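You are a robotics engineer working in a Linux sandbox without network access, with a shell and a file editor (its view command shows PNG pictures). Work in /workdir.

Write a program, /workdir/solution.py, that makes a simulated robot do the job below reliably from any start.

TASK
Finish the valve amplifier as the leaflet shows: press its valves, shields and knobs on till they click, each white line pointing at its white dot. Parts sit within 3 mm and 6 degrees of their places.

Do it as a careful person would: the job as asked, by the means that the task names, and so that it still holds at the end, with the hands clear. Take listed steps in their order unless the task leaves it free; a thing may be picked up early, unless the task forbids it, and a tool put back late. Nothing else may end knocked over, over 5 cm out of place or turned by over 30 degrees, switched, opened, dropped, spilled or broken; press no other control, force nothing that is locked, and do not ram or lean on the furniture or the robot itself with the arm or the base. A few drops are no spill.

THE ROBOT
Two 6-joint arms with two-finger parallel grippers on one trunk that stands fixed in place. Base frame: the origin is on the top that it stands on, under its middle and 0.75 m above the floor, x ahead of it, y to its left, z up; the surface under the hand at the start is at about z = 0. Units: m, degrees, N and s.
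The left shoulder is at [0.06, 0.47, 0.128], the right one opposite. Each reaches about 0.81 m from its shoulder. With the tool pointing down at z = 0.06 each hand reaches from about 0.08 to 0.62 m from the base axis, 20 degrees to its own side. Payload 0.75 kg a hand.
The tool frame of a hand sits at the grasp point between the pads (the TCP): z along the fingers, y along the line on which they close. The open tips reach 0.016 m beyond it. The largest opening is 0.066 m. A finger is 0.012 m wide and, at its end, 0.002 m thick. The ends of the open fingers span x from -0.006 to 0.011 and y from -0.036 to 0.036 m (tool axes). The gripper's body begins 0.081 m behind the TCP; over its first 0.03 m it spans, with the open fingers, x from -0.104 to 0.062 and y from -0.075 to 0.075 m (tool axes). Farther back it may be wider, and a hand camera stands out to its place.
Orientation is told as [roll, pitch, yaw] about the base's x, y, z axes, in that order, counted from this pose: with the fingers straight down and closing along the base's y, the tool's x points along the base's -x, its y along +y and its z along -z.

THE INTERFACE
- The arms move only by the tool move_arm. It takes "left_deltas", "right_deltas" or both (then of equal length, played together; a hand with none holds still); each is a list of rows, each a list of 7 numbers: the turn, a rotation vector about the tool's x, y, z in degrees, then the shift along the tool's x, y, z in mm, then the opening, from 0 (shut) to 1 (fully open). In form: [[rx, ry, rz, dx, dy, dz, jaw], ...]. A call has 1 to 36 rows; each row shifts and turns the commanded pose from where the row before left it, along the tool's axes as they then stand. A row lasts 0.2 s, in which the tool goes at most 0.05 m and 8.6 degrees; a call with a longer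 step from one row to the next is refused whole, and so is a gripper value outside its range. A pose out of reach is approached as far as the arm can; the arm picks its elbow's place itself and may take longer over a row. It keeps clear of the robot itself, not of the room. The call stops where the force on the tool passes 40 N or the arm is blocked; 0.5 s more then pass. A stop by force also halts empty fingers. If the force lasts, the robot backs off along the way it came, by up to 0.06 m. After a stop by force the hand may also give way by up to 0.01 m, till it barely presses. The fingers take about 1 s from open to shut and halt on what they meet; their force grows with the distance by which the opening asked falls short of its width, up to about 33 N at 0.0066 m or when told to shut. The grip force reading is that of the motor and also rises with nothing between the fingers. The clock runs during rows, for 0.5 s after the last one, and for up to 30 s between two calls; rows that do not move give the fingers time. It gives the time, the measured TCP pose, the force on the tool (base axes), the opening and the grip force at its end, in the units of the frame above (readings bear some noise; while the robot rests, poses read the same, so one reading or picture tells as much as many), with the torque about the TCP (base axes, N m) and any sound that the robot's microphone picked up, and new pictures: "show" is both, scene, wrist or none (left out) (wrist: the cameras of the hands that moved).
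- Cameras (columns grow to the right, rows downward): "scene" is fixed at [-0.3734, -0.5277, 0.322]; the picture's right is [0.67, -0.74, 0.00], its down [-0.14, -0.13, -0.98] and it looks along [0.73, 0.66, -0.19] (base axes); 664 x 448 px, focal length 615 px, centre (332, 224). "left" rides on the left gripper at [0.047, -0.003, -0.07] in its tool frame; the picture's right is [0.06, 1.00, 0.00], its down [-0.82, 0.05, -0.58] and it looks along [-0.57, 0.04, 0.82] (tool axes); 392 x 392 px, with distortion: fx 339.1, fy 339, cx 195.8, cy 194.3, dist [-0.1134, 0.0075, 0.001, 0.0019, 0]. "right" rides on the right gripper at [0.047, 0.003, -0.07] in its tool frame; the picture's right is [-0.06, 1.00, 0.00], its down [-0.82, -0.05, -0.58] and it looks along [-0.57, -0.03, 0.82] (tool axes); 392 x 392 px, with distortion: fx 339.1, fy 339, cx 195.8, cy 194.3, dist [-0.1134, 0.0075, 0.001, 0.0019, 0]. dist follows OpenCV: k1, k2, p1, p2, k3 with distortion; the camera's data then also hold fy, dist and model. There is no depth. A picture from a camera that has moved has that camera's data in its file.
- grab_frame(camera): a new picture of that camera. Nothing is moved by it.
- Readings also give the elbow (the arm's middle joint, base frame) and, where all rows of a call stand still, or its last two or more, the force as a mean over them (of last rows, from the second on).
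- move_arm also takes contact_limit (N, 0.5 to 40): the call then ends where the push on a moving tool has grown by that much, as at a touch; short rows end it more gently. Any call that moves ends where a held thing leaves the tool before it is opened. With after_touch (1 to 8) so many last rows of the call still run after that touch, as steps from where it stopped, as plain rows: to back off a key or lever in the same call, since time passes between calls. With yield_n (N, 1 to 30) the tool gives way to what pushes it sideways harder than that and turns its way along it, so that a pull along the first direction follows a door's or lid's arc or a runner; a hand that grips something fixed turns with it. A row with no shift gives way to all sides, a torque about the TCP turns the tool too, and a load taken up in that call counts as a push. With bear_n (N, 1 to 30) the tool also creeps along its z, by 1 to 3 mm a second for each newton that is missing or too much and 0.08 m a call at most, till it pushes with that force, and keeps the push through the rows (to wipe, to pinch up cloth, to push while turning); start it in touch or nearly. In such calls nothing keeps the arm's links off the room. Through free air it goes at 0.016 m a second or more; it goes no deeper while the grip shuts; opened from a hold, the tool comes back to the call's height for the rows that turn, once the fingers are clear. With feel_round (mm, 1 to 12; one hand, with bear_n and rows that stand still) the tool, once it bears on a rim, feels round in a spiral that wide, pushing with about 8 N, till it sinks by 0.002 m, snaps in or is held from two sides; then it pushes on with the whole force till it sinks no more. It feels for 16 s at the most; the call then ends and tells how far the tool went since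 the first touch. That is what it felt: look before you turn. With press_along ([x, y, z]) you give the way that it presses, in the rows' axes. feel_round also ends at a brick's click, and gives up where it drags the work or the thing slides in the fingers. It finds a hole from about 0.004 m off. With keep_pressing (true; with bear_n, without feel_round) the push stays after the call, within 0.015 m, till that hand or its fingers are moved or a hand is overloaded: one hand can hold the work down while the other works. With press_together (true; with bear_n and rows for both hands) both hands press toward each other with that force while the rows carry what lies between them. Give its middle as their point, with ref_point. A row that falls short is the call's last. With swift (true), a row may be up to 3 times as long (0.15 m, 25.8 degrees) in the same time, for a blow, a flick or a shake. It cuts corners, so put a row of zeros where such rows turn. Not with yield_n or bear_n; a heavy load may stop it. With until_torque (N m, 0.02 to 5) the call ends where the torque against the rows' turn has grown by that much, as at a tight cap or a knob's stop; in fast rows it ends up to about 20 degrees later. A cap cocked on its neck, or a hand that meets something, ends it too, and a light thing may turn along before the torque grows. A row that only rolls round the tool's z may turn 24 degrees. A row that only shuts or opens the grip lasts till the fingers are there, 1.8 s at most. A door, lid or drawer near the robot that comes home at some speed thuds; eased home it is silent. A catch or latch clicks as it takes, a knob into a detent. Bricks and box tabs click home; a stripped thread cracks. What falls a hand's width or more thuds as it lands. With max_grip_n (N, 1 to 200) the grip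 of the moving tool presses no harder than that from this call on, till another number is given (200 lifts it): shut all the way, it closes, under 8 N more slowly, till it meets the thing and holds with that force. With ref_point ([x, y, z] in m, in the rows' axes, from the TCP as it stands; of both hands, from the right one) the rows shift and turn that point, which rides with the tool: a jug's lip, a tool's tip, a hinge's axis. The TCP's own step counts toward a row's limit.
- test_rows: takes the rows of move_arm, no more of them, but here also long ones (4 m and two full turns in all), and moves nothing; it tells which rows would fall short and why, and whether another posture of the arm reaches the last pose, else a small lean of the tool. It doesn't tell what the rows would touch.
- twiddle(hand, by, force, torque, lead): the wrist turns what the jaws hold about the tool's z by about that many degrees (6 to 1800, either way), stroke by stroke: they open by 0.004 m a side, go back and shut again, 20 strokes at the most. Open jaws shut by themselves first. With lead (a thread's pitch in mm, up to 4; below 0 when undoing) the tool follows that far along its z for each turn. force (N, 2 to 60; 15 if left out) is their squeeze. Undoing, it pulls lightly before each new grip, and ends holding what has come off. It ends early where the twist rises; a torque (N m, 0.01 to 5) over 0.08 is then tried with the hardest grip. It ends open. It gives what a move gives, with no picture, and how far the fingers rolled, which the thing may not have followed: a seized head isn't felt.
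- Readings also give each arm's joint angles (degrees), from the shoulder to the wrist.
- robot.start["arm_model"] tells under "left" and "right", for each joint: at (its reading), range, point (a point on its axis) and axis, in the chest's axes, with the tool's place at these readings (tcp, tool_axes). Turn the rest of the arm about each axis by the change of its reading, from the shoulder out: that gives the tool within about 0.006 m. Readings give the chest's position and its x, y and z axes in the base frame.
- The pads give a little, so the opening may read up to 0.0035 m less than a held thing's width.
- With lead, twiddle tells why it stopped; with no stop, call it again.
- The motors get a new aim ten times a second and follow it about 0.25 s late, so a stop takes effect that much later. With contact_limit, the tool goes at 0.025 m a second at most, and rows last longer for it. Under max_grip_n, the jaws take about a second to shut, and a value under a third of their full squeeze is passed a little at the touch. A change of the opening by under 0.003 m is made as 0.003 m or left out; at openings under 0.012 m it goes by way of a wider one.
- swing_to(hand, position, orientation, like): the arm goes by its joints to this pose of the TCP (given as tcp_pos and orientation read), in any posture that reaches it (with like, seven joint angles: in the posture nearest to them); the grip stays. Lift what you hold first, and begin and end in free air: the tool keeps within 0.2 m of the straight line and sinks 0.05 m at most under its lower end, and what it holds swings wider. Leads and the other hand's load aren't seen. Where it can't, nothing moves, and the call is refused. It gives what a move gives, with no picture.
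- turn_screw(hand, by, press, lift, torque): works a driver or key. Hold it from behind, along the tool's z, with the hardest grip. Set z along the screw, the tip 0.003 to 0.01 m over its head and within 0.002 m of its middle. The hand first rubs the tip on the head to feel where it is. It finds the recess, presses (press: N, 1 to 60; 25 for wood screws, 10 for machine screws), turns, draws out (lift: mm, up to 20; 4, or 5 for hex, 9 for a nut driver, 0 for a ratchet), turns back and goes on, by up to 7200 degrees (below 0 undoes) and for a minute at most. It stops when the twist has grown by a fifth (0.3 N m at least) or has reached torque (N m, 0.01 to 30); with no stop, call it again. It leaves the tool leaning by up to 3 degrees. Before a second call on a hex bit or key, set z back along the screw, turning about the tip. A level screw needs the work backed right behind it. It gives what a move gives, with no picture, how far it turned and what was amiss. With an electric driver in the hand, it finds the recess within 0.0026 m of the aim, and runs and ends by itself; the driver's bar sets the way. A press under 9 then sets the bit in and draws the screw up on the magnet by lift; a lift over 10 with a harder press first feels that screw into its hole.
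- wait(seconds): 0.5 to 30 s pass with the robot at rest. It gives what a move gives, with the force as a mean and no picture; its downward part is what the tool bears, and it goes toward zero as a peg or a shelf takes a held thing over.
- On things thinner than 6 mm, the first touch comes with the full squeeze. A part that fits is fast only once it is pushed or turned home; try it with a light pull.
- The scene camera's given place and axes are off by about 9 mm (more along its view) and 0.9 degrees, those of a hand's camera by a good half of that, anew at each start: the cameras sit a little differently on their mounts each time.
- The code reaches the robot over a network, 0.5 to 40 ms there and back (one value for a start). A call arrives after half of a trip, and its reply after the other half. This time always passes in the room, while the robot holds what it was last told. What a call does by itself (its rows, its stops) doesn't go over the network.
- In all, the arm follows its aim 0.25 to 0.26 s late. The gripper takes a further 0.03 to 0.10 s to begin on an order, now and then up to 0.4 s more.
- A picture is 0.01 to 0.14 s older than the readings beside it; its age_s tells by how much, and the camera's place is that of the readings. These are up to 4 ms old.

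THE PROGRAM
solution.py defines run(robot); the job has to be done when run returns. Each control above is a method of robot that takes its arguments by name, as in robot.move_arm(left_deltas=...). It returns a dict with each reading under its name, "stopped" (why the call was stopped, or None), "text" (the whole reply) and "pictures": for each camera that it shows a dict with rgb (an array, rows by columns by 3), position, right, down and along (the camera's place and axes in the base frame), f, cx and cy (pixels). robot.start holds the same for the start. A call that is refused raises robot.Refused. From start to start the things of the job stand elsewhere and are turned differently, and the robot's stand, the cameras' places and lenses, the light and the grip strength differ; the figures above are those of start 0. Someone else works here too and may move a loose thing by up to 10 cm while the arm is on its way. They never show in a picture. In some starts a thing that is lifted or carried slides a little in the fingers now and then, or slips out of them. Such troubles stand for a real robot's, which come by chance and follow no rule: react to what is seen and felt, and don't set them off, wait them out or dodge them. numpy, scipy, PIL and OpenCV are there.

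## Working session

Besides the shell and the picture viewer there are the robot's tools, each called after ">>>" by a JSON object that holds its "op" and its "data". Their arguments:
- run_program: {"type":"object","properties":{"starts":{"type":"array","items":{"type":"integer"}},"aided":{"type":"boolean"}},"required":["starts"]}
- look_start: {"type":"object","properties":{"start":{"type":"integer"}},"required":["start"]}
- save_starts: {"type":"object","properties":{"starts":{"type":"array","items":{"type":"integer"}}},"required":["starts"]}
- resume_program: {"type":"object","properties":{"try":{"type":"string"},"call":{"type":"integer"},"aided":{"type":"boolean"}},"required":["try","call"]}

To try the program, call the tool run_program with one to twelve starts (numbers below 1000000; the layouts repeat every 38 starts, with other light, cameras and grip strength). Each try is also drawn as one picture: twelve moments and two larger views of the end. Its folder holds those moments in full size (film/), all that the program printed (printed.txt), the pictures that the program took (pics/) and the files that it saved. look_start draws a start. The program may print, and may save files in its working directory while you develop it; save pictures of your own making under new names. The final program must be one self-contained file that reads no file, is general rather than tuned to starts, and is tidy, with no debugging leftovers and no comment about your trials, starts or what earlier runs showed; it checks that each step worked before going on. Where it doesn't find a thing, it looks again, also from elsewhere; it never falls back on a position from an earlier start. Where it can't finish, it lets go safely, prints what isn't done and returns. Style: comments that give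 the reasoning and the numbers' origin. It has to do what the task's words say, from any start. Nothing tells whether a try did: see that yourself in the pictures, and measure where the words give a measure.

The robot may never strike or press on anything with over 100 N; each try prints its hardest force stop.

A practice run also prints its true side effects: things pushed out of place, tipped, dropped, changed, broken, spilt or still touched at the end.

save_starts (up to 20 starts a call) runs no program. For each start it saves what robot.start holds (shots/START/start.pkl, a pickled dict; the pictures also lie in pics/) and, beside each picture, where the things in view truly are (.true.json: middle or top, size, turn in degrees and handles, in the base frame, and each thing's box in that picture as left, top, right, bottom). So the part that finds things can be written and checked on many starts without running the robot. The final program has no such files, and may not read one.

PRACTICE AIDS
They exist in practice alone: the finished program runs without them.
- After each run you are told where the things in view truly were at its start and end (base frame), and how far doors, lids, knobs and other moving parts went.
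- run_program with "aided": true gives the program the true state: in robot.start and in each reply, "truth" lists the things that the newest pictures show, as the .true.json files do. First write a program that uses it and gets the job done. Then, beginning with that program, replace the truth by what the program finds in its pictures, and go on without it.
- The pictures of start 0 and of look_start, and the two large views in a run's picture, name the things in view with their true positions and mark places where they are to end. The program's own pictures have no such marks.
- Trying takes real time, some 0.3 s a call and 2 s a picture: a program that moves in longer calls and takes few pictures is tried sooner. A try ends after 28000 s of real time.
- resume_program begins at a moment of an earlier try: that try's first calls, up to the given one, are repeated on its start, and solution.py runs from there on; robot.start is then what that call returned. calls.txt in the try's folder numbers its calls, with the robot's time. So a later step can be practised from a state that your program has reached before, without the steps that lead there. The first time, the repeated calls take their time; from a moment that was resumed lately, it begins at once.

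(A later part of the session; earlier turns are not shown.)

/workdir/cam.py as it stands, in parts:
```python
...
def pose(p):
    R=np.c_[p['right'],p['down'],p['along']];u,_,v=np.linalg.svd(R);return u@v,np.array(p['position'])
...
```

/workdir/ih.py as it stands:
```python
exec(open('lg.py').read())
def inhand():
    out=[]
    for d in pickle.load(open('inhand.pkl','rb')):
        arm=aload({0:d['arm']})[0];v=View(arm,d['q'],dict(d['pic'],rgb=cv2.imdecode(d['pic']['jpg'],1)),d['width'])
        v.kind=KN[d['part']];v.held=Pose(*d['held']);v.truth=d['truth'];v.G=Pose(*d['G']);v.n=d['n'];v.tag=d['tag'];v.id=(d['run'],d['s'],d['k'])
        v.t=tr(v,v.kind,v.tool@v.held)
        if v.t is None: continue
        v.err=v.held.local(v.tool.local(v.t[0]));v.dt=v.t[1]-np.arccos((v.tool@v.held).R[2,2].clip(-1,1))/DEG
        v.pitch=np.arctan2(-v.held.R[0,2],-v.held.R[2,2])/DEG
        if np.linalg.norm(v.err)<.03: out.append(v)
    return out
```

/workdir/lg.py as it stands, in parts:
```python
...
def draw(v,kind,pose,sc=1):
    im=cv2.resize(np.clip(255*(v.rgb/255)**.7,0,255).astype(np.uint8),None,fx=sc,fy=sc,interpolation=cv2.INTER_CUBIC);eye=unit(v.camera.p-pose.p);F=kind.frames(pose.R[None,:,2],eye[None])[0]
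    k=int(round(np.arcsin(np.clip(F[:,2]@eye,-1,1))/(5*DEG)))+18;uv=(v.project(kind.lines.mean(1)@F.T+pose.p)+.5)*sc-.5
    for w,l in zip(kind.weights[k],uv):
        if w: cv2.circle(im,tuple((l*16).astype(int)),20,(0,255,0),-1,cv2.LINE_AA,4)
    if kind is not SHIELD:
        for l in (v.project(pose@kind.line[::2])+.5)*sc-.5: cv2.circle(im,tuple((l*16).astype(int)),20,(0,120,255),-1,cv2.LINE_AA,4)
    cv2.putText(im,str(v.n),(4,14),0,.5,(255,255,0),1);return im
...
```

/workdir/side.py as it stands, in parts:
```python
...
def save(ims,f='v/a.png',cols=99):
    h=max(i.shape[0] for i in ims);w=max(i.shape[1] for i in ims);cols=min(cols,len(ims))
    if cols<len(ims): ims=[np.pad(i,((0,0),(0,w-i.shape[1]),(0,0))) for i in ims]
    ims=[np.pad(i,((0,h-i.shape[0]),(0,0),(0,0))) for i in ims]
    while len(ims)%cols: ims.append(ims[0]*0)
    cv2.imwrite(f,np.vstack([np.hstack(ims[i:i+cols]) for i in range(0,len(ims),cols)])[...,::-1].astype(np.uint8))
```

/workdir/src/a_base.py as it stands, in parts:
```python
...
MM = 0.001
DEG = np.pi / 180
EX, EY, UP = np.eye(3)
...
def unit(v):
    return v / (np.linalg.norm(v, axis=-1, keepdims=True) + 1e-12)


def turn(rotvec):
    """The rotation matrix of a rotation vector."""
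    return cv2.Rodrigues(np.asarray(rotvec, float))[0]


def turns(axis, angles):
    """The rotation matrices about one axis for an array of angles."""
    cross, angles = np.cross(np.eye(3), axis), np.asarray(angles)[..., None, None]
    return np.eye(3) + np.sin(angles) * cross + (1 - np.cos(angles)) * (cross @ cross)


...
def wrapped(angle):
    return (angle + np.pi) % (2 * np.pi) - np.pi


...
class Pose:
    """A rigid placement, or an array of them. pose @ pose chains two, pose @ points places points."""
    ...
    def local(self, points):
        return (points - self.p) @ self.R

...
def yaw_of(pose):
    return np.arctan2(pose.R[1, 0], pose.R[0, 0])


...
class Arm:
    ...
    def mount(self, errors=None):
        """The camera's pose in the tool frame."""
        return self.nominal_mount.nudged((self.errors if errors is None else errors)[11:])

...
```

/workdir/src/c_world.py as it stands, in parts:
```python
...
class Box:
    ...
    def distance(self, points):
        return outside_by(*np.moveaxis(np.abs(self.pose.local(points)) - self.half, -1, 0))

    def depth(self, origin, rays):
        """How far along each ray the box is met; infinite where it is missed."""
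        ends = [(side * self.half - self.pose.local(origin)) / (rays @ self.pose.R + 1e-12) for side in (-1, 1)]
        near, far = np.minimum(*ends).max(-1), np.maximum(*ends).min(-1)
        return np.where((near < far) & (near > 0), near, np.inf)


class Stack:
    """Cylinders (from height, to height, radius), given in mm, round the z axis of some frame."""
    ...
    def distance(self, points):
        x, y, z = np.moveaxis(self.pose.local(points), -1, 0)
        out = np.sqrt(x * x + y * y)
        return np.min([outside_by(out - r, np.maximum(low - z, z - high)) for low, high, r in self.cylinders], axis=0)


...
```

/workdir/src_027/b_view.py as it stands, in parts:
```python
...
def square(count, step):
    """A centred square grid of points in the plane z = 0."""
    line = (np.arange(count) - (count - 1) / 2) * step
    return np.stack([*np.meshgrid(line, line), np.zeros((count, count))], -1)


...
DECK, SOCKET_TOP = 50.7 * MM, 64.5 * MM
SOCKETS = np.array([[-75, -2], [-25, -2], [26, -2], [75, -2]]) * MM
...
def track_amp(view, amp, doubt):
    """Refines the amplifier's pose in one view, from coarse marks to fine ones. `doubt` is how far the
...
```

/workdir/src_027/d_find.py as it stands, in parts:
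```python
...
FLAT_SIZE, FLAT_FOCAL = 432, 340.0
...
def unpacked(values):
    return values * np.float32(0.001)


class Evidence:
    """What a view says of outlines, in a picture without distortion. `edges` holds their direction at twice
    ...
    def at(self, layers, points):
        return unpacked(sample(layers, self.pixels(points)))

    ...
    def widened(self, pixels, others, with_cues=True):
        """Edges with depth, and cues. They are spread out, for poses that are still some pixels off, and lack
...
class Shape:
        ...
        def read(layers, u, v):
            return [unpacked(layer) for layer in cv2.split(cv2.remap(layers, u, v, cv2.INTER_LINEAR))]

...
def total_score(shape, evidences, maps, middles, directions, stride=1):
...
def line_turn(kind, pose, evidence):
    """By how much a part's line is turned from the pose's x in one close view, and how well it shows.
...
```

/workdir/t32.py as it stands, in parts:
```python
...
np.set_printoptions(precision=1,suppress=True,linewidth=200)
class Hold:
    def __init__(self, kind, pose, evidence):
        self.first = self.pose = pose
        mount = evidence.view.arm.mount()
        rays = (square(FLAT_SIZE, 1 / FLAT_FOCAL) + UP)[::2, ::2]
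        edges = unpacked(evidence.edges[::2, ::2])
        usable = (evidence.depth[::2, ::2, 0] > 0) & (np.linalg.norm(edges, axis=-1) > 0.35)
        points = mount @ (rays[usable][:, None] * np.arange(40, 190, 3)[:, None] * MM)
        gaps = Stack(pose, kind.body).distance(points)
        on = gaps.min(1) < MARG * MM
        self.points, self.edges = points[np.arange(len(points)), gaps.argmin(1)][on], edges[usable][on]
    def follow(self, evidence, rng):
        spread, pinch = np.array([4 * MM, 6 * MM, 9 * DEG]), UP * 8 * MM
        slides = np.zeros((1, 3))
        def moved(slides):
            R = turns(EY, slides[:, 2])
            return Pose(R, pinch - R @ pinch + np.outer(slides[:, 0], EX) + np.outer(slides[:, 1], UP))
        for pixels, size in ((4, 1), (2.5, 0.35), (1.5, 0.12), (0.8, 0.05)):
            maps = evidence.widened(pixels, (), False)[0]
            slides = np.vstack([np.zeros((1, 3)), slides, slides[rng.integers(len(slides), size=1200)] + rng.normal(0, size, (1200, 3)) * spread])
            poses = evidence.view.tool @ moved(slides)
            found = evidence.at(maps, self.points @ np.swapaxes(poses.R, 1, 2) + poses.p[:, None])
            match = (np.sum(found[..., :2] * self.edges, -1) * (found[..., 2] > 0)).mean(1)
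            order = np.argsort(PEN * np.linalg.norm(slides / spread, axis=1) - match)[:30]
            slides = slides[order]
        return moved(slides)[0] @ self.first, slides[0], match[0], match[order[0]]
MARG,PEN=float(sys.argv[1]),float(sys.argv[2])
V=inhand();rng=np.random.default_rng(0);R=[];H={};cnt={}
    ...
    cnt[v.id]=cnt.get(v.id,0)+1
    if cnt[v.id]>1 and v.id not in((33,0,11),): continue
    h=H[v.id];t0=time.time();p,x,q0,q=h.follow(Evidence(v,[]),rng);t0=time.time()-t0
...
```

```bash
cd /workdir; export OMP_NUM_THREADS=1 OPENBLAS_NUM_THREADS=1
sed -i 's/if cnt\[v.id\]>1 and v.id not in((33,0,11),): continue/if cnt[v.id]>1 and v.id not in((33,0,10),(33,8,17),(33,12,15)) or cnt[v.id]>6: continue/' t32.py
python3 - <<'EOF'
s=open('/workdir/t32.py').read()
s=s.replace("""        self.points, self.edges = points[np.arange(len(points)), gaps.argmin(1)][on], edges[usable][on]
""","""        kept = np.flatnonzero(on)[::on.sum() // 900 + 1]
        # first hit
        first = np.argmax(gaps[kept] <= np.maximum(gaps[kept].min(1), -DEEP * MM)[:, None], 1)
        self.points, self.edges = points[kept, first], edges[usable][kept]
""").replace("MARG,PEN=float(sys.argv[1]),float(sys.argv[2])","MARG,PEN,DEEP=map(float,sys.argv[1:])")
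open('/workdir/t32.py','w').write(s)
EOF
(python3 t32.py 0.7 0.02 3 > o0.txt &  python3 t32.py 0.7 0.02 30 > o1.txt; wait); cat o0.txt; echo; cat o1.txt
```

```text
(27, 4, 3) 81 tall  p-0 e0 [-0.2 -0.5 -4. ] e1 [ 0.2 -0.5  0.4] dt -0>-0 x [ 0.4  4.4 -0.4] q 0.11>0.22
(33, 0, 6) 156 tall  p-1 e0 [-0.4 -0.1 -3.7] e1 [-0.6 -0.1  1. ] dt -0>-1 x [ 0.   4.7 -0.4] q 0.18>0.34
(33, 0, 10) 204 knob p31 e0 [ 0.5 -0.5 -0.7] e1 [ 1.4 -0.5 -1.2] dt 2>2 x [ 0.6 -0.2  1.8] q 0.32>0.40
(33, 0, 10) 205 knob p31 e0 [ 0.6  0.1 -0.3] e1 [ 1.4  0.1 -0.5] dt 2>2 x [ 0.5 -0.   1.2] q 0.31>0.39
(33, 0, 10) 206 knob p31 e0 [ 0.3 -0.4  0.2] e1 [ 1.5 -0.4 -2.2] dt 14>12 x [ 0.9 -2.1  2.4] q 0.28>0.30
(33, 0, 10) 207 knob p31 e0 [ 0.6 -0.5  0.4] e1 [ 1.9 -0.5 -2.2] dt 13>12 x [ 0.9 -2.3  2.5] q 0.27>0.29
(33, 0, 10) 208 knob p31 e0 [-0.3 -0.6 -0.1] e1 [ 1.  -0.6 -2.8] dt 13>12 x [ 0.8 -2.3  2.9] q 0.27>0.29
(33, 0, 10) 209 knob p31 e0 [-0.1 -0.4  0.4] e1 [ 1.3 -0.4 -2.4] dt 13>12 x [ 1.  -2.4  2.6] q 0.27>0.29
(33, 12, 2) 77 short p17 e0 [  6.4   0.1 -12.5] e1 [ 2.   0.1 -4.1] dt 10>-2 x [ -2.7   7.3 -12. ] q 0.11>0.27
(33, 12, 6) 121 tall  p-60 e0 [-0.3 -0.8 -3. ] e1 [ 0.3 -0.8 -0.7] dt 1>-2 x [-0.7  0.7  3.5] q 0.19>0.27
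(33, 12, 15) 245 knob p-5 e0 [ 0.1 -0.2 -2.8] e1 [ 0.4 -0.2 -2.4] dt 2>3 x [ 0.3  0.4 -0.2] q 0.20>0.23
(33, 12, 15) 246 knob p-5 e0 [ 0.5  0.  -3.2] e1 [ 0.9  0.  -2.8] dt -3>-5 x [ 0.6  0.2 -5. ] q 0.11>0.21
(33, 12, 15) 247 knob p-5 e0 [ 0.5  0.2 -4. ] e1 [ 0.8  0.2 -2.9] dt -1>-3 x [ 0.4  1.  -3. ] q 0.10>0.21
(33, 31, 2) 74 short p-43 e0 [ 2.  -1.2 -2.4] e1 [ 0.6 -1.2 -1. ] dt 2>1 x [-1.6  1.3  0.9] q 0.17>0.20
(33, 8, 7) 173 tall  p0 e0 [-0.7  0.2 -3. ] e1 [-0.4  0.2 -0.3] dt -0>-0 x [ 0.6  2.7 -0.4] q 0.21>0.36
(33, 8, 8) 185 tall  p48 e0 [-2.8 -0.1 -4.4] e1 [ 0.  -0.1 -1.2] dt 1>1 x [ 3.   2.9 -0.5] q 0.10>0.21
(33, 8, 17) 278 knob p0 e0 [ 0.1 -0.3 -3.6] e1 [-0.8 -0.3  2.9] dt 0>0 x [-0.9  6.5 -0.3] q 0.06>0.29
(33, 8, 17) 279 knob p0 e0 [-0.5  0.1 -3.7] e1 [-0.7  0.1  1.2] dt 0>-0 x [-0.1  4.9 -0.7] q 0.05>0.26
(33, 8, 19) 334 knob p-0 e0 [ 0.8  0.3 -1.2] e1 [-0.   0.3  0.3] dt 2>-5 x [-1.1  1.7  7.9] q 0.27>0.33
short valve 34 [  0.74   0.75   0.26   0.42   0.31   0.31 728.5    0.43] [  1.35   1.22   1.71   1.44   0.41   0.41 836.4    0.48]
tall valve 32 [  0.84   0.74   0.38   0.52   0.28   0.29 731.5    0.45] [  3.09   1.44   1.57   1.73   0.41   0.41 857.8    0.51]
shield 21 [  0.85   0.85   0.4    0.28   0.22   0.22 755.     0.46] [  1.57   1.35   0.85   0.79   0.33   0.33 879.     0.52]
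knob 42 [  0.75   0.82   0.46   0.34   0.31   0.32 614.     0.4 ] [  2.72   2.85   3.58   4.69   0.43   0.43 747.6    0.47]

(27, 3, 4) 98 tall  p-50 e0 [-0.1 -0.  -2.2] e1 [-0.2 -0.  -2.2] dt 1>1 x [-0.2 -0.1  0.3] q 0.24>0.24
(27, 4, 3) 81 tall  p-0 e0 [-0.2 -0.5 -4. ] e1 [ 0.8 -0.5  0.7] dt -0>-1 x [ 1.   4.7 -1.1] q 0.11>0.21
(33, 0, 6) 156 tall  p-1 e0 [-0.4 -0.1 -3.7] e1 [-0.2 -0.1  0.6] dt -0>-1 x [ 0.4  4.3 -0.3] q 0.18>0.33
(33, 0, 10) 204 knob p31 e0 [ 0.5 -0.5 -0.7] e1 [ 1.3 -0.5 -0.9] dt 2>2 x [ 0.6 -0.   1.2] q 0.32>0.40
(33, 0, 10) 205 knob p31 e0 [ 0.6  0.1 -0.3] e1 [ 1.4  0.1 -0.5] dt 2>2 x [ 0.6 -0.1  1.1] q 0.31>0.39
(33, 0, 10) 206 knob p31 e0 [ 0.3 -0.4  0.2] e1 [ 1.5 -0.4 -2.1] dt 14>12 x [ 0.9 -2.   2.3] q 0.28>0.30
(33, 0, 10) 207 knob p31 e0 [ 0.6 -0.5  0.4] e1 [ 1.8 -0.5 -2. ] dt 13>12 x [ 0.9 -2.1  2.1] q 0.27>0.29
(33, 0, 10) 208 knob p31 e0 [-0.3 -0.6 -0.1] e1 [ 0.9 -0.6 -2.7] dt 13>12 x [ 0.8 -2.2  2.9] q 0.27>0.29
(33, 0, 10) 209 knob p31 e0 [-0.1 -0.4  0.4] e1 [ 1.3 -0.4 -2.2] dt 13>11 x [ 0.8 -2.1  3.4] q 0.27>0.29
(33, 12, 2) 77 short p17 e0 [  6.4   0.1 -12.5] e1 [0.6 0.1 1.8] dt 10>8 x [-5.5 14.1 -1.9] q 0.11>0.26
(33, 12, 6) 121 tall  p-60 e0 [-0.3 -0.8 -3. ] e1 [ 0.2 -0.8 -1.4] dt 1>-2 x [-0.8  0.1  3.4] q 0.19>0.26
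(33, 12, 15) 245 knob p-5 e0 [ 0.1 -0.2 -2.8] e1 [ 0.4 -0.2 -2.4] dt 2>3 x [ 0.3  0.4 -0.2] q 0.20>0.23
(33, 12, 15) 246 knob p-5 e0 [ 0.5  0.  -3.2] e1 [ 0.6  0.  -2.2] dt -3>-3 x [ 0.3  0.9 -3.3] q 0.11>0.20
(33, 12, 15) 247 knob p-5 e0 [ 0.5  0.2 -4. ] e1 [ 0.5  0.2 -2.3] dt -1>-1 x [ 0.   1.7 -1.4] q 0.10>0.20
(33, 31, 2) 74 short p-43 e0 [ 2.  -1.2 -2.4] e1 [ 0.3 -1.2 -0.7] dt 2>1 x [-1.9  1.6  1. ] q 0.17>0.21
(33, 8, 7) 173 tall  p0 e0 [-0.7  0.2 -3. ] e1 [ 0.1  0.2 -0.9] dt -0>-1 x [ 1.2  2.1 -0.7] q 0.21>0.36
(33, 8, 8) 185 tall  p48 e0 [-2.8 -0.1 -4.4] e1 [ 0.3 -0.1 -1.1] dt 1>1 x [ 3.2  3.1 -0.4] q 0.10>0.21
(33, 8, 17) 278 knob p0 e0 [ 0.1 -0.3 -3.6] e1 [-0.7 -0.3  2.8] dt 0>0 x [-0.9  6.4  0. ] q 0.06>0.29
(33, 8, 17) 279 knob p0 e0 [-0.5  0.1 -3.7] e1 [-1.1  0.1  2.2] dt 0>-0 x [-0.5  5.9 -0.8] q 0.05>0.26
short valve 34 [  0.74   0.73   0.26   0.32   0.31   0.31 728.5    0.44] [  1.35   1.21   1.71   1.31   0.41   0.41 836.4    0.47]
tall valve 32 [  0.84   0.84   0.38   0.59   0.28   0.3  731.5    0.44] [  3.09   1.44   1.57   1.73   0.41   0.41 857.8    0.51]
shield 21 [  0.85   0.68   0.4    0.28   0.22   0.22 755.     0.45] [  1.57   1.3    0.85   0.79   0.33   0.33 879.     0.55]
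knob 42 [  0.75   0.85   0.46   0.5    0.31   0.31 614.     0.37] [  2.72   2.52   3.58   3.82   0.43   0.43 747.6    0.46]
```

```bash
cd /workdir; export OMP_NUM_THREADS=1 OPENBLAS_NUM_THREADS=1
python3 - <<'EOF'
s=open('/workdir/t32.py').read()
i=s.index('class Hold');j=s.index('MARG,PEN')
s=s[:i]+'''class Hold:
    def __init__(self, kind, pose, evidence):
        self.first, self.up = pose, evidence.view.tool.R[2]
        usable = (evidence.depth[::2, ::2, 0] > 0) & (np.linalg.norm(evidence.edges[::2, ::2], axis=-1) > 350)
        rays = (square(FLAT_SIZE, 1 / FLAT_FOCAL) + UP)[::2, ::2][usable]
        points = evidence.view.arm.mount() @ (rays[:, None] * np.arange(40, 190, 3)[:, None] * MM)
        gaps = np.maximum(Stack(pose, kind.body).distance(points), -DEEP * MM)
        kept = np.flatnonzero(gaps.min(1) < MARG * MM)
        kept = kept[::len(kept) // 900 + 1]
        self.points, self.edges = points[kept, gaps[kept].argmin(1)], unpacked(evidence.edges[::2, ::2][usable][kept])
        self.pinch = pose.p + pose.R[:, 2] * np.clip((UP * 9 * MM - pose.p) @ pose.R[:, 2], -kind.length / 2, kind.length / 2)
    def follow(self, evidence, rng):
        tool = evidence.view.tool
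        ways = np.array([self.up * 5, tool.R[2] * 5, EX * 1.2, UP * 1.2]) * [MM, 0, MM]
        slides = np.zeros((1, 5))
        def moved(slides):
            R = turns(EY, slides[:, 4] * 8 * DEG)
            return Pose(R, self.pinch - R @ self.pinch + slides[:, :4] @ ways)
        for pixels, size in ((4, 1.2), (2.5, 0.5), (1.5, 0.2), (0.8, 0.08)):
            slides = np.vstack([0 * slides[0], slides, rng.choice(slides, 1500) + rng.normal(0, size, (1500, 5))])
            poses = tool @ moved(slides)
            found = evidence.at(evidence.widened(pixels, (), False)[0], self.points @ np.swapaxes(poses.R, 1, 2) + poses.p[:, None])
            match = np.mean(np.sum(found[..., :2] * self.edges, -1) * (found[..., 2] > 0), 1)
            order = np.argsort(PEN * np.linalg.norm(slides, axis=1) - match)[:30]
            slides = slides[order]
        return moved(slides)[0] @ self.first, np.r_[(slides[0,:4]@ways)[::2],slides[0,4]*8*DEG], match[0], match[order[0]]
'''+s[j:]
open('/workdir/t32.py','w').write(s)
EOF
(python3 t32.py 0.7 0.02 4 > o0.txt &  python3 t32.py 0.7 0.01 4 > o1.txt; wait); cat o0.txt; echo; cat o1.txt
```

```text
(27, 4, 3) 81 tall  p-0 e0 [-0.2 -0.5 -4. ] e1 [ 0.1 -0.5  0.9] dt -0>-1 x [ 0.2  4.9 -0.5] q 0.11>0.21
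(33, 0, 6) 156 tall  p-1 e0 [-0.4 -0.1 -3.7] e1 [-0.7 -0.1  1.5] dt -0>-0 x [-0.3  5.2  0. ] q 0.18>0.34
(33, 0, 10) 204 knob p31 e0 [ 0.5 -0.5 -0.7] e1 [ 1.2 -0.5 -0.7] dt 2>1 x [0.4 0.1 2.2] q 0.32>0.40
(33, 0, 10) 205 knob p31 e0 [ 0.6  0.1 -0.3] e1 [ 1.2  0.1 -0.1] dt 2>2 x [0.5 0.2 0.9] q 0.31>0.39
(33, 0, 10) 206 knob p31 e0 [ 0.3 -0.4  0.2] e1 [ 0.5 -0.4  0.4] dt 14>14 x [0.2 0.2 0.4] q 0.28>0.29
(33, 0, 10) 207 knob p31 e0 [ 0.6 -0.5  0.4] e1 [ 0.8 -0.5  0.4] dt 13>14 x [ 0.2 -0.   0.5] q 0.27>0.27
(33, 0, 10) 208 knob p31 e0 [-0.3 -0.6 -0.1] e1 [-0.3 -0.6 -0.1] dt 13>13 x [0. 0. 0.] q 0.27>0.27
(33, 0, 10) 209 knob p31 e0 [-0.1 -0.4  0.4] e1 [ 0.2 -0.4  0.3] dt 13>13 x [0.1 0.  1.2] q 0.27>0.27
(33, 12, 2) 77 short p17 e0 [  6.4   0.1 -12.5] e1 [ 2.6  0.1 -5. ] dt 10>-3 x [ -2.    7.1 -12.4] q 0.11>0.25
(33, 12, 6) 121 tall  p-60 e0 [-0.3 -0.8 -3. ] e1 [ 0.1 -0.8 -0.7] dt 1>-2 x [-0.8  0.6  3.6] q 0.19>0.27
(33, 12, 15) 245 knob p-5 e0 [ 0.1 -0.2 -2.8] e1 [ 0.3 -0.2 -2.3] dt 2>3 x [ 0.2  0.6 -0.3] q 0.20>0.23
(33, 12, 15) 246 knob p-5 e0 [ 0.5  0.  -3.2] e1 [ 0.7  0.  -2.5] dt -3>-4 x [ 0.3  0.7 -4.1] q 0.11>0.21
(33, 12, 15) 247 knob p-5 e0 [ 0.5  0.2 -4. ] e1 [ 0.3  0.2 -1.9] dt -1>-2 x [-0.2  2.1 -1.5] q 0.10>0.21
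(33, 31, 2) 74 short p-43 e0 [ 2.  -1.2 -2.4] e1 [ 0.2 -1.2 -0.6] dt 2>1 x [-2.   1.7  0.8] q 0.17>0.20
(33, 8, 7) 173 tall  p0 e0 [-0.7  0.2 -3. ] e1 [-0.7  0.2  0.9] dt -0>-0 x [-0.   3.9 -0.1] q 0.21>0.36
(33, 8, 8) 185 tall  p48 e0 [-2.8 -0.1 -4.4] e1 [ 0.1 -0.1 -1.3] dt 1>1 x [ 3.   3.  -0.4] q 0.10>0.21
(33, 8, 17) 278 knob p0 e0 [ 0.1 -0.3 -3.6] e1 [-0.1 -0.3  1.5] dt 0>-1 x [-0.1  5.1 -1.7] q 0.06>0.28
(33, 8, 17) 279 knob p0 e0 [-0.5  0.1 -3.7] e1 [-0.6  0.1  1.2] dt 0>-1 x [ 0.   4.8 -1.4] q 0.05>0.26
(33, 8, 19) 334 knob p-0 e0 [ 0.8  0.3 -1.2] e1 [-0.1  0.3  0.2] dt 2>-6 x [-1.1  1.4  9.2] q 0.27>0.32
short valve 34 [  0.74   0.74   0.26   0.36   0.31   0.31 728.5    0.5 ] [  1.35   1.33   1.71   1.48   0.41   0.41 836.4    0.6 ]
tall valve 32 [  0.84   0.79   0.38   0.49   0.28   0.29 731.5    0.49] [  3.09   1.51   1.57   1.74   0.41   0.41 857.8    0.6 ]
shield 21 [  0.85   0.74   0.4    0.28   0.22   0.22 755.     0.52] [  1.57   1.41   0.85   0.79   0.33   0.33 879.     0.59]
knob 42 [  0.75   0.68   0.46   0.55   0.31   0.31 614.     0.44] [  2.72   1.59   3.58   5.63   0.43   0.43 747.6    0.52]

(27, 1, 8) 180 tall  p-21 e0 [-0.2  0.1 -1.1] e1 [ 2.6  0.1 19.9] dt 2>-10 x [  1.6  20.5 -12.8] q 0.02>0.07
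(27, 4, 3) 81 tall  p-0 e0 [-0.2 -0.5 -4. ] e1 [ 0.1 -0.5  0.9] dt -0>-1 x [ 0.2  4.9 -0.6] q 0.11>0.21
(33, 0, 6) 156 tall  p-1 e0 [-0.4 -0.1 -3.7] e1 [-0.7 -0.1  1.1] dt -0>-1 x [-0.   4.8 -0.5] q 0.18>0.34
(33, 0, 10) 204 knob p31 e0 [ 0.5 -0.5 -0.7] e1 [ 1.4 -0.5 -1.2] dt 2>1 x [ 0.6 -0.3  2.5] q 0.32>0.40
(33, 0, 10) 205 knob p31 e0 [ 0.6  0.1 -0.3] e1 [ 1.4  0.1 -0.6] dt 2>2 x [ 0.5 -0.1  1.9] q 0.31>0.39
(33, 0, 10) 206 knob p31 e0 [ 0.3 -0.4  0.2] e1 [ 0.8 -0.4 -0.2] dt 14>13 x [ 0.3 -0.3  1.7] q 0.28>0.29
(33, 0, 10) 207 knob p31 e0 [ 0.6 -0.5  0.4] e1 [ 1.  -0.5  0.1] dt 13>13 x [ 0.3 -0.3  1.1] q 0.27>0.28
(33, 0, 10) 208 knob p31 e0 [-0.3 -0.6 -0.1] e1 [ 0.8 -0.6 -2.2] dt 13>10 x [ 0.6 -1.8  4.1] q 0.27>0.28
(33, 0, 10) 209 knob p31 e0 [-0.1 -0.4  0.4] e1 [ 1.  -0.4 -1.6] dt 13>11 x [ 0.6 -1.7  3.8] q 0.27>0.28
(33, 12, 2) 77 short p17 e0 [  6.4   0.1 -12.5] e1 [ 2.   0.1 -3.9] dt 10>-2 x [ -2.8   8.3 -11.8] q 0.11>0.25
(33, 12, 6) 121 tall  p-60 e0 [-0.3 -0.8 -3. ] e1 [-0.1 -0.8 -0.4] dt 1>-2 x [-0.9  0.9  3.4] q 0.19>0.27
(33, 12, 15) 245 knob p-5 e0 [ 0.1 -0.2 -2.8] e1 [ 0.4 -0.2 -2.4] dt 2>2 x [0.3 0.4 0. ] q 0.20>0.23
(33, 12, 15) 246 knob p-5 e0 [ 0.5  0.  -3.2] e1 [ 0.8  0.  -2.7] dt -3>-5 x [ 0.4  0.6 -5.8] q 0.11>0.21
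(33, 12, 15) 247 knob p-5 e0 [ 0.5  0.2 -4. ] e1 [ 0.8  0.2 -3. ] dt -1>-3 x [ 0.3  1.  -2.8] q 0.10>0.21
(33, 31, 2) 74 short p-43 e0 [ 2.  -1.2 -2.4] e1 [-1.  -1.2  1.6] dt 2>1 x [-2.9  4.1 -0.5] q 0.17>0.21
(33, 8, 7) 173 tall  p0 e0 [-0.7  0.2 -3. ] e1 [-0.7  0.2  0.9] dt -0>-0 x [ 0.1  3.9 -0.1] q 0.21>0.36
(33, 8, 8) 185 tall  p48 e0 [-2.8 -0.1 -4.4] e1 [ 0.2 -0.1 -1.3] dt 1>0 x [ 3.2  2.9 -0.6] q 0.10>0.21
(33, 8, 17) 278 knob p0 e0 [ 0.1 -0.3 -3.6] e1 [-0.7 -0.3  2.8] dt 0>-0 x [-0.8  6.4 -1.1] q 0.06>0.29
(33, 8, 17) 279 knob p0 e0 [-0.5  0.1 -3.7] e1 [-1.5  0.1  3.1] dt 0>0 x [-1.   6.8  0.2] q 0.05>0.27
(33, 8, 19) 334 knob p-0 e0 [ 0.8  0.3 -1.2] e1 [-0.4  0.3  0.8] dt 2>-11 x [-1.5  2.1 14.1] q 0.27>0.33
short valve 34 [  0.74   0.78   0.26   0.37   0.31   0.31 728.5    0.49] [  1.35   1.35   1.71   1.45   0.41   0.41 836.4    0.6 ]
tall valve 32 [  0.84   0.87   0.38   0.56   0.28   0.29 731.5    0.52] [  3.09   1.51   1.57   1.75   0.41   0.41 857.8    0.59]
shield 21 [  0.85   0.85   0.4    0.39   0.22   0.22 755.     0.53] [  1.57   1.41   0.85   0.79   0.33   0.33 879.     0.62]
knob 42 [  0.75   0.83   0.46   0.5    0.31   0.32 614.     0.43] [  2.72   2.42   3.58   9.89   0.43   0.43 747.6    0.53]
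```

```bash
cd /workdir; export OMP_NUM_THREADS=1 OPENBLAS_NUM_THREADS=1
sed -i "s/v.n=d\['n'\];/v.n=d['n'];v.amp=Pose(*d['amp']);/" ih.py
cat > t33.py <<'EOF'
exec(open('ih.py').read())
np.set_printoptions(precision=1,suppress=True,linewidth=200)
V=[v for v in inhand() if v.tag=='line' and v.kind in VALVES and v.id[0]==33];R=[]
def across(kind,pose,e):
    # flanks of the base
    offs=np.arange(-2,2.01,.05)*MM;side=unit(np.cross(pose.R[:,2],e.camera.p-pose.p));mid=pose.p+offs[:,None]*side
    g,s=total_score(kind,[e],[e.widened(1,())],mid,np.tile(pose.R[:,2],(len(mid),1)));w=np.maximum(g-g.max()+.15*np.ptp(g),0);return Pose(pose.R,w@mid/w.sum())
for v in V:
    at=v.tool@v.held;e=Evidence(v,[]);loc=v.amp.local(at.p);k=np.argmin(np.linalg.norm(SOCKETS-loc[:2],axis=1));entered=loc[2]-v.kind.length/2<SOCKET_TOP-3*MM
    so=Pose(at.R,at.p);so.p[:2]=(track_amp(v,v.amp,1*MM)[0]@np.r_[SOCKETS[k],loc[2]])[:2]
    out=[]
    for p in (at,so,across(v.kind,at,e)):
        a,c=line_turn(v.kind,p,e);out.append(wrapped(yaw_of(p@Pose(turn(UP*a)))-v.t[2])/DEG)
    R.append((entered,*out,c,v.pitch,v.id[1]))
R=np.array(R)
for ent in(0,1):
    A=R[R[:,0]==ent][:,1:4];print(ent,len(A),'mean',A.mean(0),'sd',A.std(0),'max',abs(A).max(0))
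for s in sorted(set(R[:,-1])):
    for ent in(0,1): A=R[(R[:,0]==ent)&(R[:,-1]==s)];print(int(s),ent,'held',A[:,1],'sock',A[:,2] if ent else '','outl',A[:,3])
EOF
python3 t33.py
```

```text
0 28 mean [-1.   0.8 -0.4] sd [2.7 5.7 3. ] max [14.7 14.9 14.7]
1 41 mean [-1.   0.7 -0.5] sd [2.3 2.8 2.8] max [14.8 14.8 14.8]
0 0 held [-0.2 -0.7 -0.5 -1. ] sock  outl [ 1.1 -0.3  0.5 -1.1]
0 1 held [-1.  -0.7 -1.1 -0.6 -1.  -1.  -0.7 -1.3 -2.2] sock [ 1.2  0.9  2.5  3.4  1.  -1.2 -0.7  2.8  2.2] outl [ 0.4  0.8 -1.1 -0.6  0.2 -0.2  0.5  0.3 -1. ]
1 0 held [ 0.   0.3 -0.5  2.1] sock  outl [ 1.7 -0.8  0.2 -0.2]
1 1 held [ 0.   0.6 -0.3 -0.6  0.1 -0.1  0.   1.1] sock [1.6 2.1 2.4 1.8 2.5 0.6 1.7 2. ] outl [-0.2  0.5 -1.1 -0.6  0.3 -0.2  0.2  0.8]
4 0 held [-0.5 -0.7 -0.4 -0.9 -0.8 -1.6] sock  outl [ 1.1  1.9 -0.6  1.1  1.  -0.1]
4 1 held [-0.7 -0.9 -1.1 -0.8 -1.6] sock [-1.7  1.4  1.4 -0.3 -0.8] outl [ 4.4 -0.8 -1.5  0.6 -1.7]
8 0 held [-0.9 -0.5 -0.7 -0.3 -0.3] sock  outl [ 2.1  1.1  0.4  0.5 -0.5]
8 1 held [-1.2 -0.5 -0.8 -0.2 -0.6 -1.1 -0.8] sock [ 1.3  1.8  0.4  1.3  1.5  0.4 -0.4] outl [ 1.8  2.9 -1.  -0.7  0.2 -0.1 -1.1]
12 0 held [ -1.2  -0.8  -0.3 -14.7] sock  outl [  0.7  -0.9   1.  -14.7]
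12 1 held [ -1.1  -0.5  -0.9  -1.5   0.3   0.3 -14.8] sock [  0.3   1.4   2.6   1.9   2.1   1.7 -14.8] outl [  1.1   1.6  -1.3  -1.2   2.6   2.2 -14.8]
31 0 held [-0.4 -0.5 -0.8 -1.2 -1.3] sock  outl [-0.5  1.5 -2.9 -2.7 -1.7]
31 1 held [-0.3 -1.3 -0.4 -1.  -2.4] sock [-0.4  0.7  1.6 -1.6 -1.5] outl [-0.7 -2.8 -1.8 -3.4 -3.5]
```

```bash
cd /workdir; export OMP_NUM_THREADS=1 OPENBLAS_NUM_THREADS=1
cat > t34.py <<'EOF'
exec(open('ih.py').read())
np.set_printoptions(precision=2,suppress=True,linewidth=200)
V=[v for v in inhand() if v.tag=='line' and v.id[0]==33];R={};ims=[];seen=set()
for v in V:
    at=v.tool@v.held;e=Evidence(v,[]);a,c=line_turn(v.kind,at,e);err=wrapped(yaw_of(at@Pose(turn(UP*a)))-v.t[2])/DEG
    R.setdefault(v.kind.name,[]).append((c,err))
    if (c<.6 or abs(err)>2.5):
        print(v.id,v.n,v.kind.name,'p%.0f c%.2f err%.1f'%(v.pitch,c,err),v.err/MM,'%.0f'%v.dt)
        if v.id not in seen: seen.add(v.id);ims.append(draw(v,v.kind,at))
for k,A in R.items(): A=np.array(A);print(k,len(A),np.percentile(A[:,0],[0,10,50]),A[A[:,0]>.6,1].mean(),A[A[:,0]>.6,1].std())
save(ims[:8],cols=4)
EOF
python3 t34.py
```

```text
(33, 0, 10) 206 knob p31 c0.57 err7.1 [-0.26 -0.27  0.35] 14
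(33, 0, 10) 207 knob p31 c0.61 err7.4 [-0.46 -0.34  0.67] 13
(33, 0, 10) 208 knob p31 c0.58 err7.3 [-0.12 -0.63 -0.22] 13
(33, 0, 10) 209 knob p31 c0.61 err7.6 [ 0.04 -0.47  0.28] 13
(33, 1, 14) 191 knob p21 c0.36 err1.8 [-0.12  0.04  0.11] 1
(33, 1, 14) 192 knob p21 c0.24 err3.9 [-0.01 -0.32  0.38] 2
(33, 12, 8) 141 tall valve p27 c0.00 err-14.7 [ 0.45 -0.18  0.84] -0
(33, 12, 8) 142 tall valve p27 c0.00 err-14.8 [0.38 0.71 0.34] -0
(33, 31, 1) 64 short valve p0 c0.56 err-0.3 [ 0.65 -0.2   1.  ] -0
(33, 31, 3) 84 short valve p0 c0.50 err-0.5 [ 0.69 -0.02  0.17] -0
(33, 31, 3) 85 short valve p0 c0.51 err-1.3 [-0.37  0.21  0.85] -0
(33, 31, 3) 86 short valve p0 c0.53 err-0.4 [-0.36  0.27  0.85] -0
(33, 31, 4) 96 tall valve p0 c0.60 err-0.8 [0.25 0.95 0.51] -0
(33, 31, 4) 98 tall valve p0 c0.52 err-1.0 [-0.25 -0.41  0.58] -0
(33, 31, 5) 109 tall valve p0 c0.54 err-2.4 [-0.94  0.08  0.27] -0
short valve 36 [0.5  0.59 0.78] -0.6090070946976596 0.4448366981119017
tall valve 33 [0.   0.55 0.77] -0.57737910691013 0.8441527274868812
knob 60 [0.24 0.66 1.  ] 0.25908153920459315 1.4458331717431052
```

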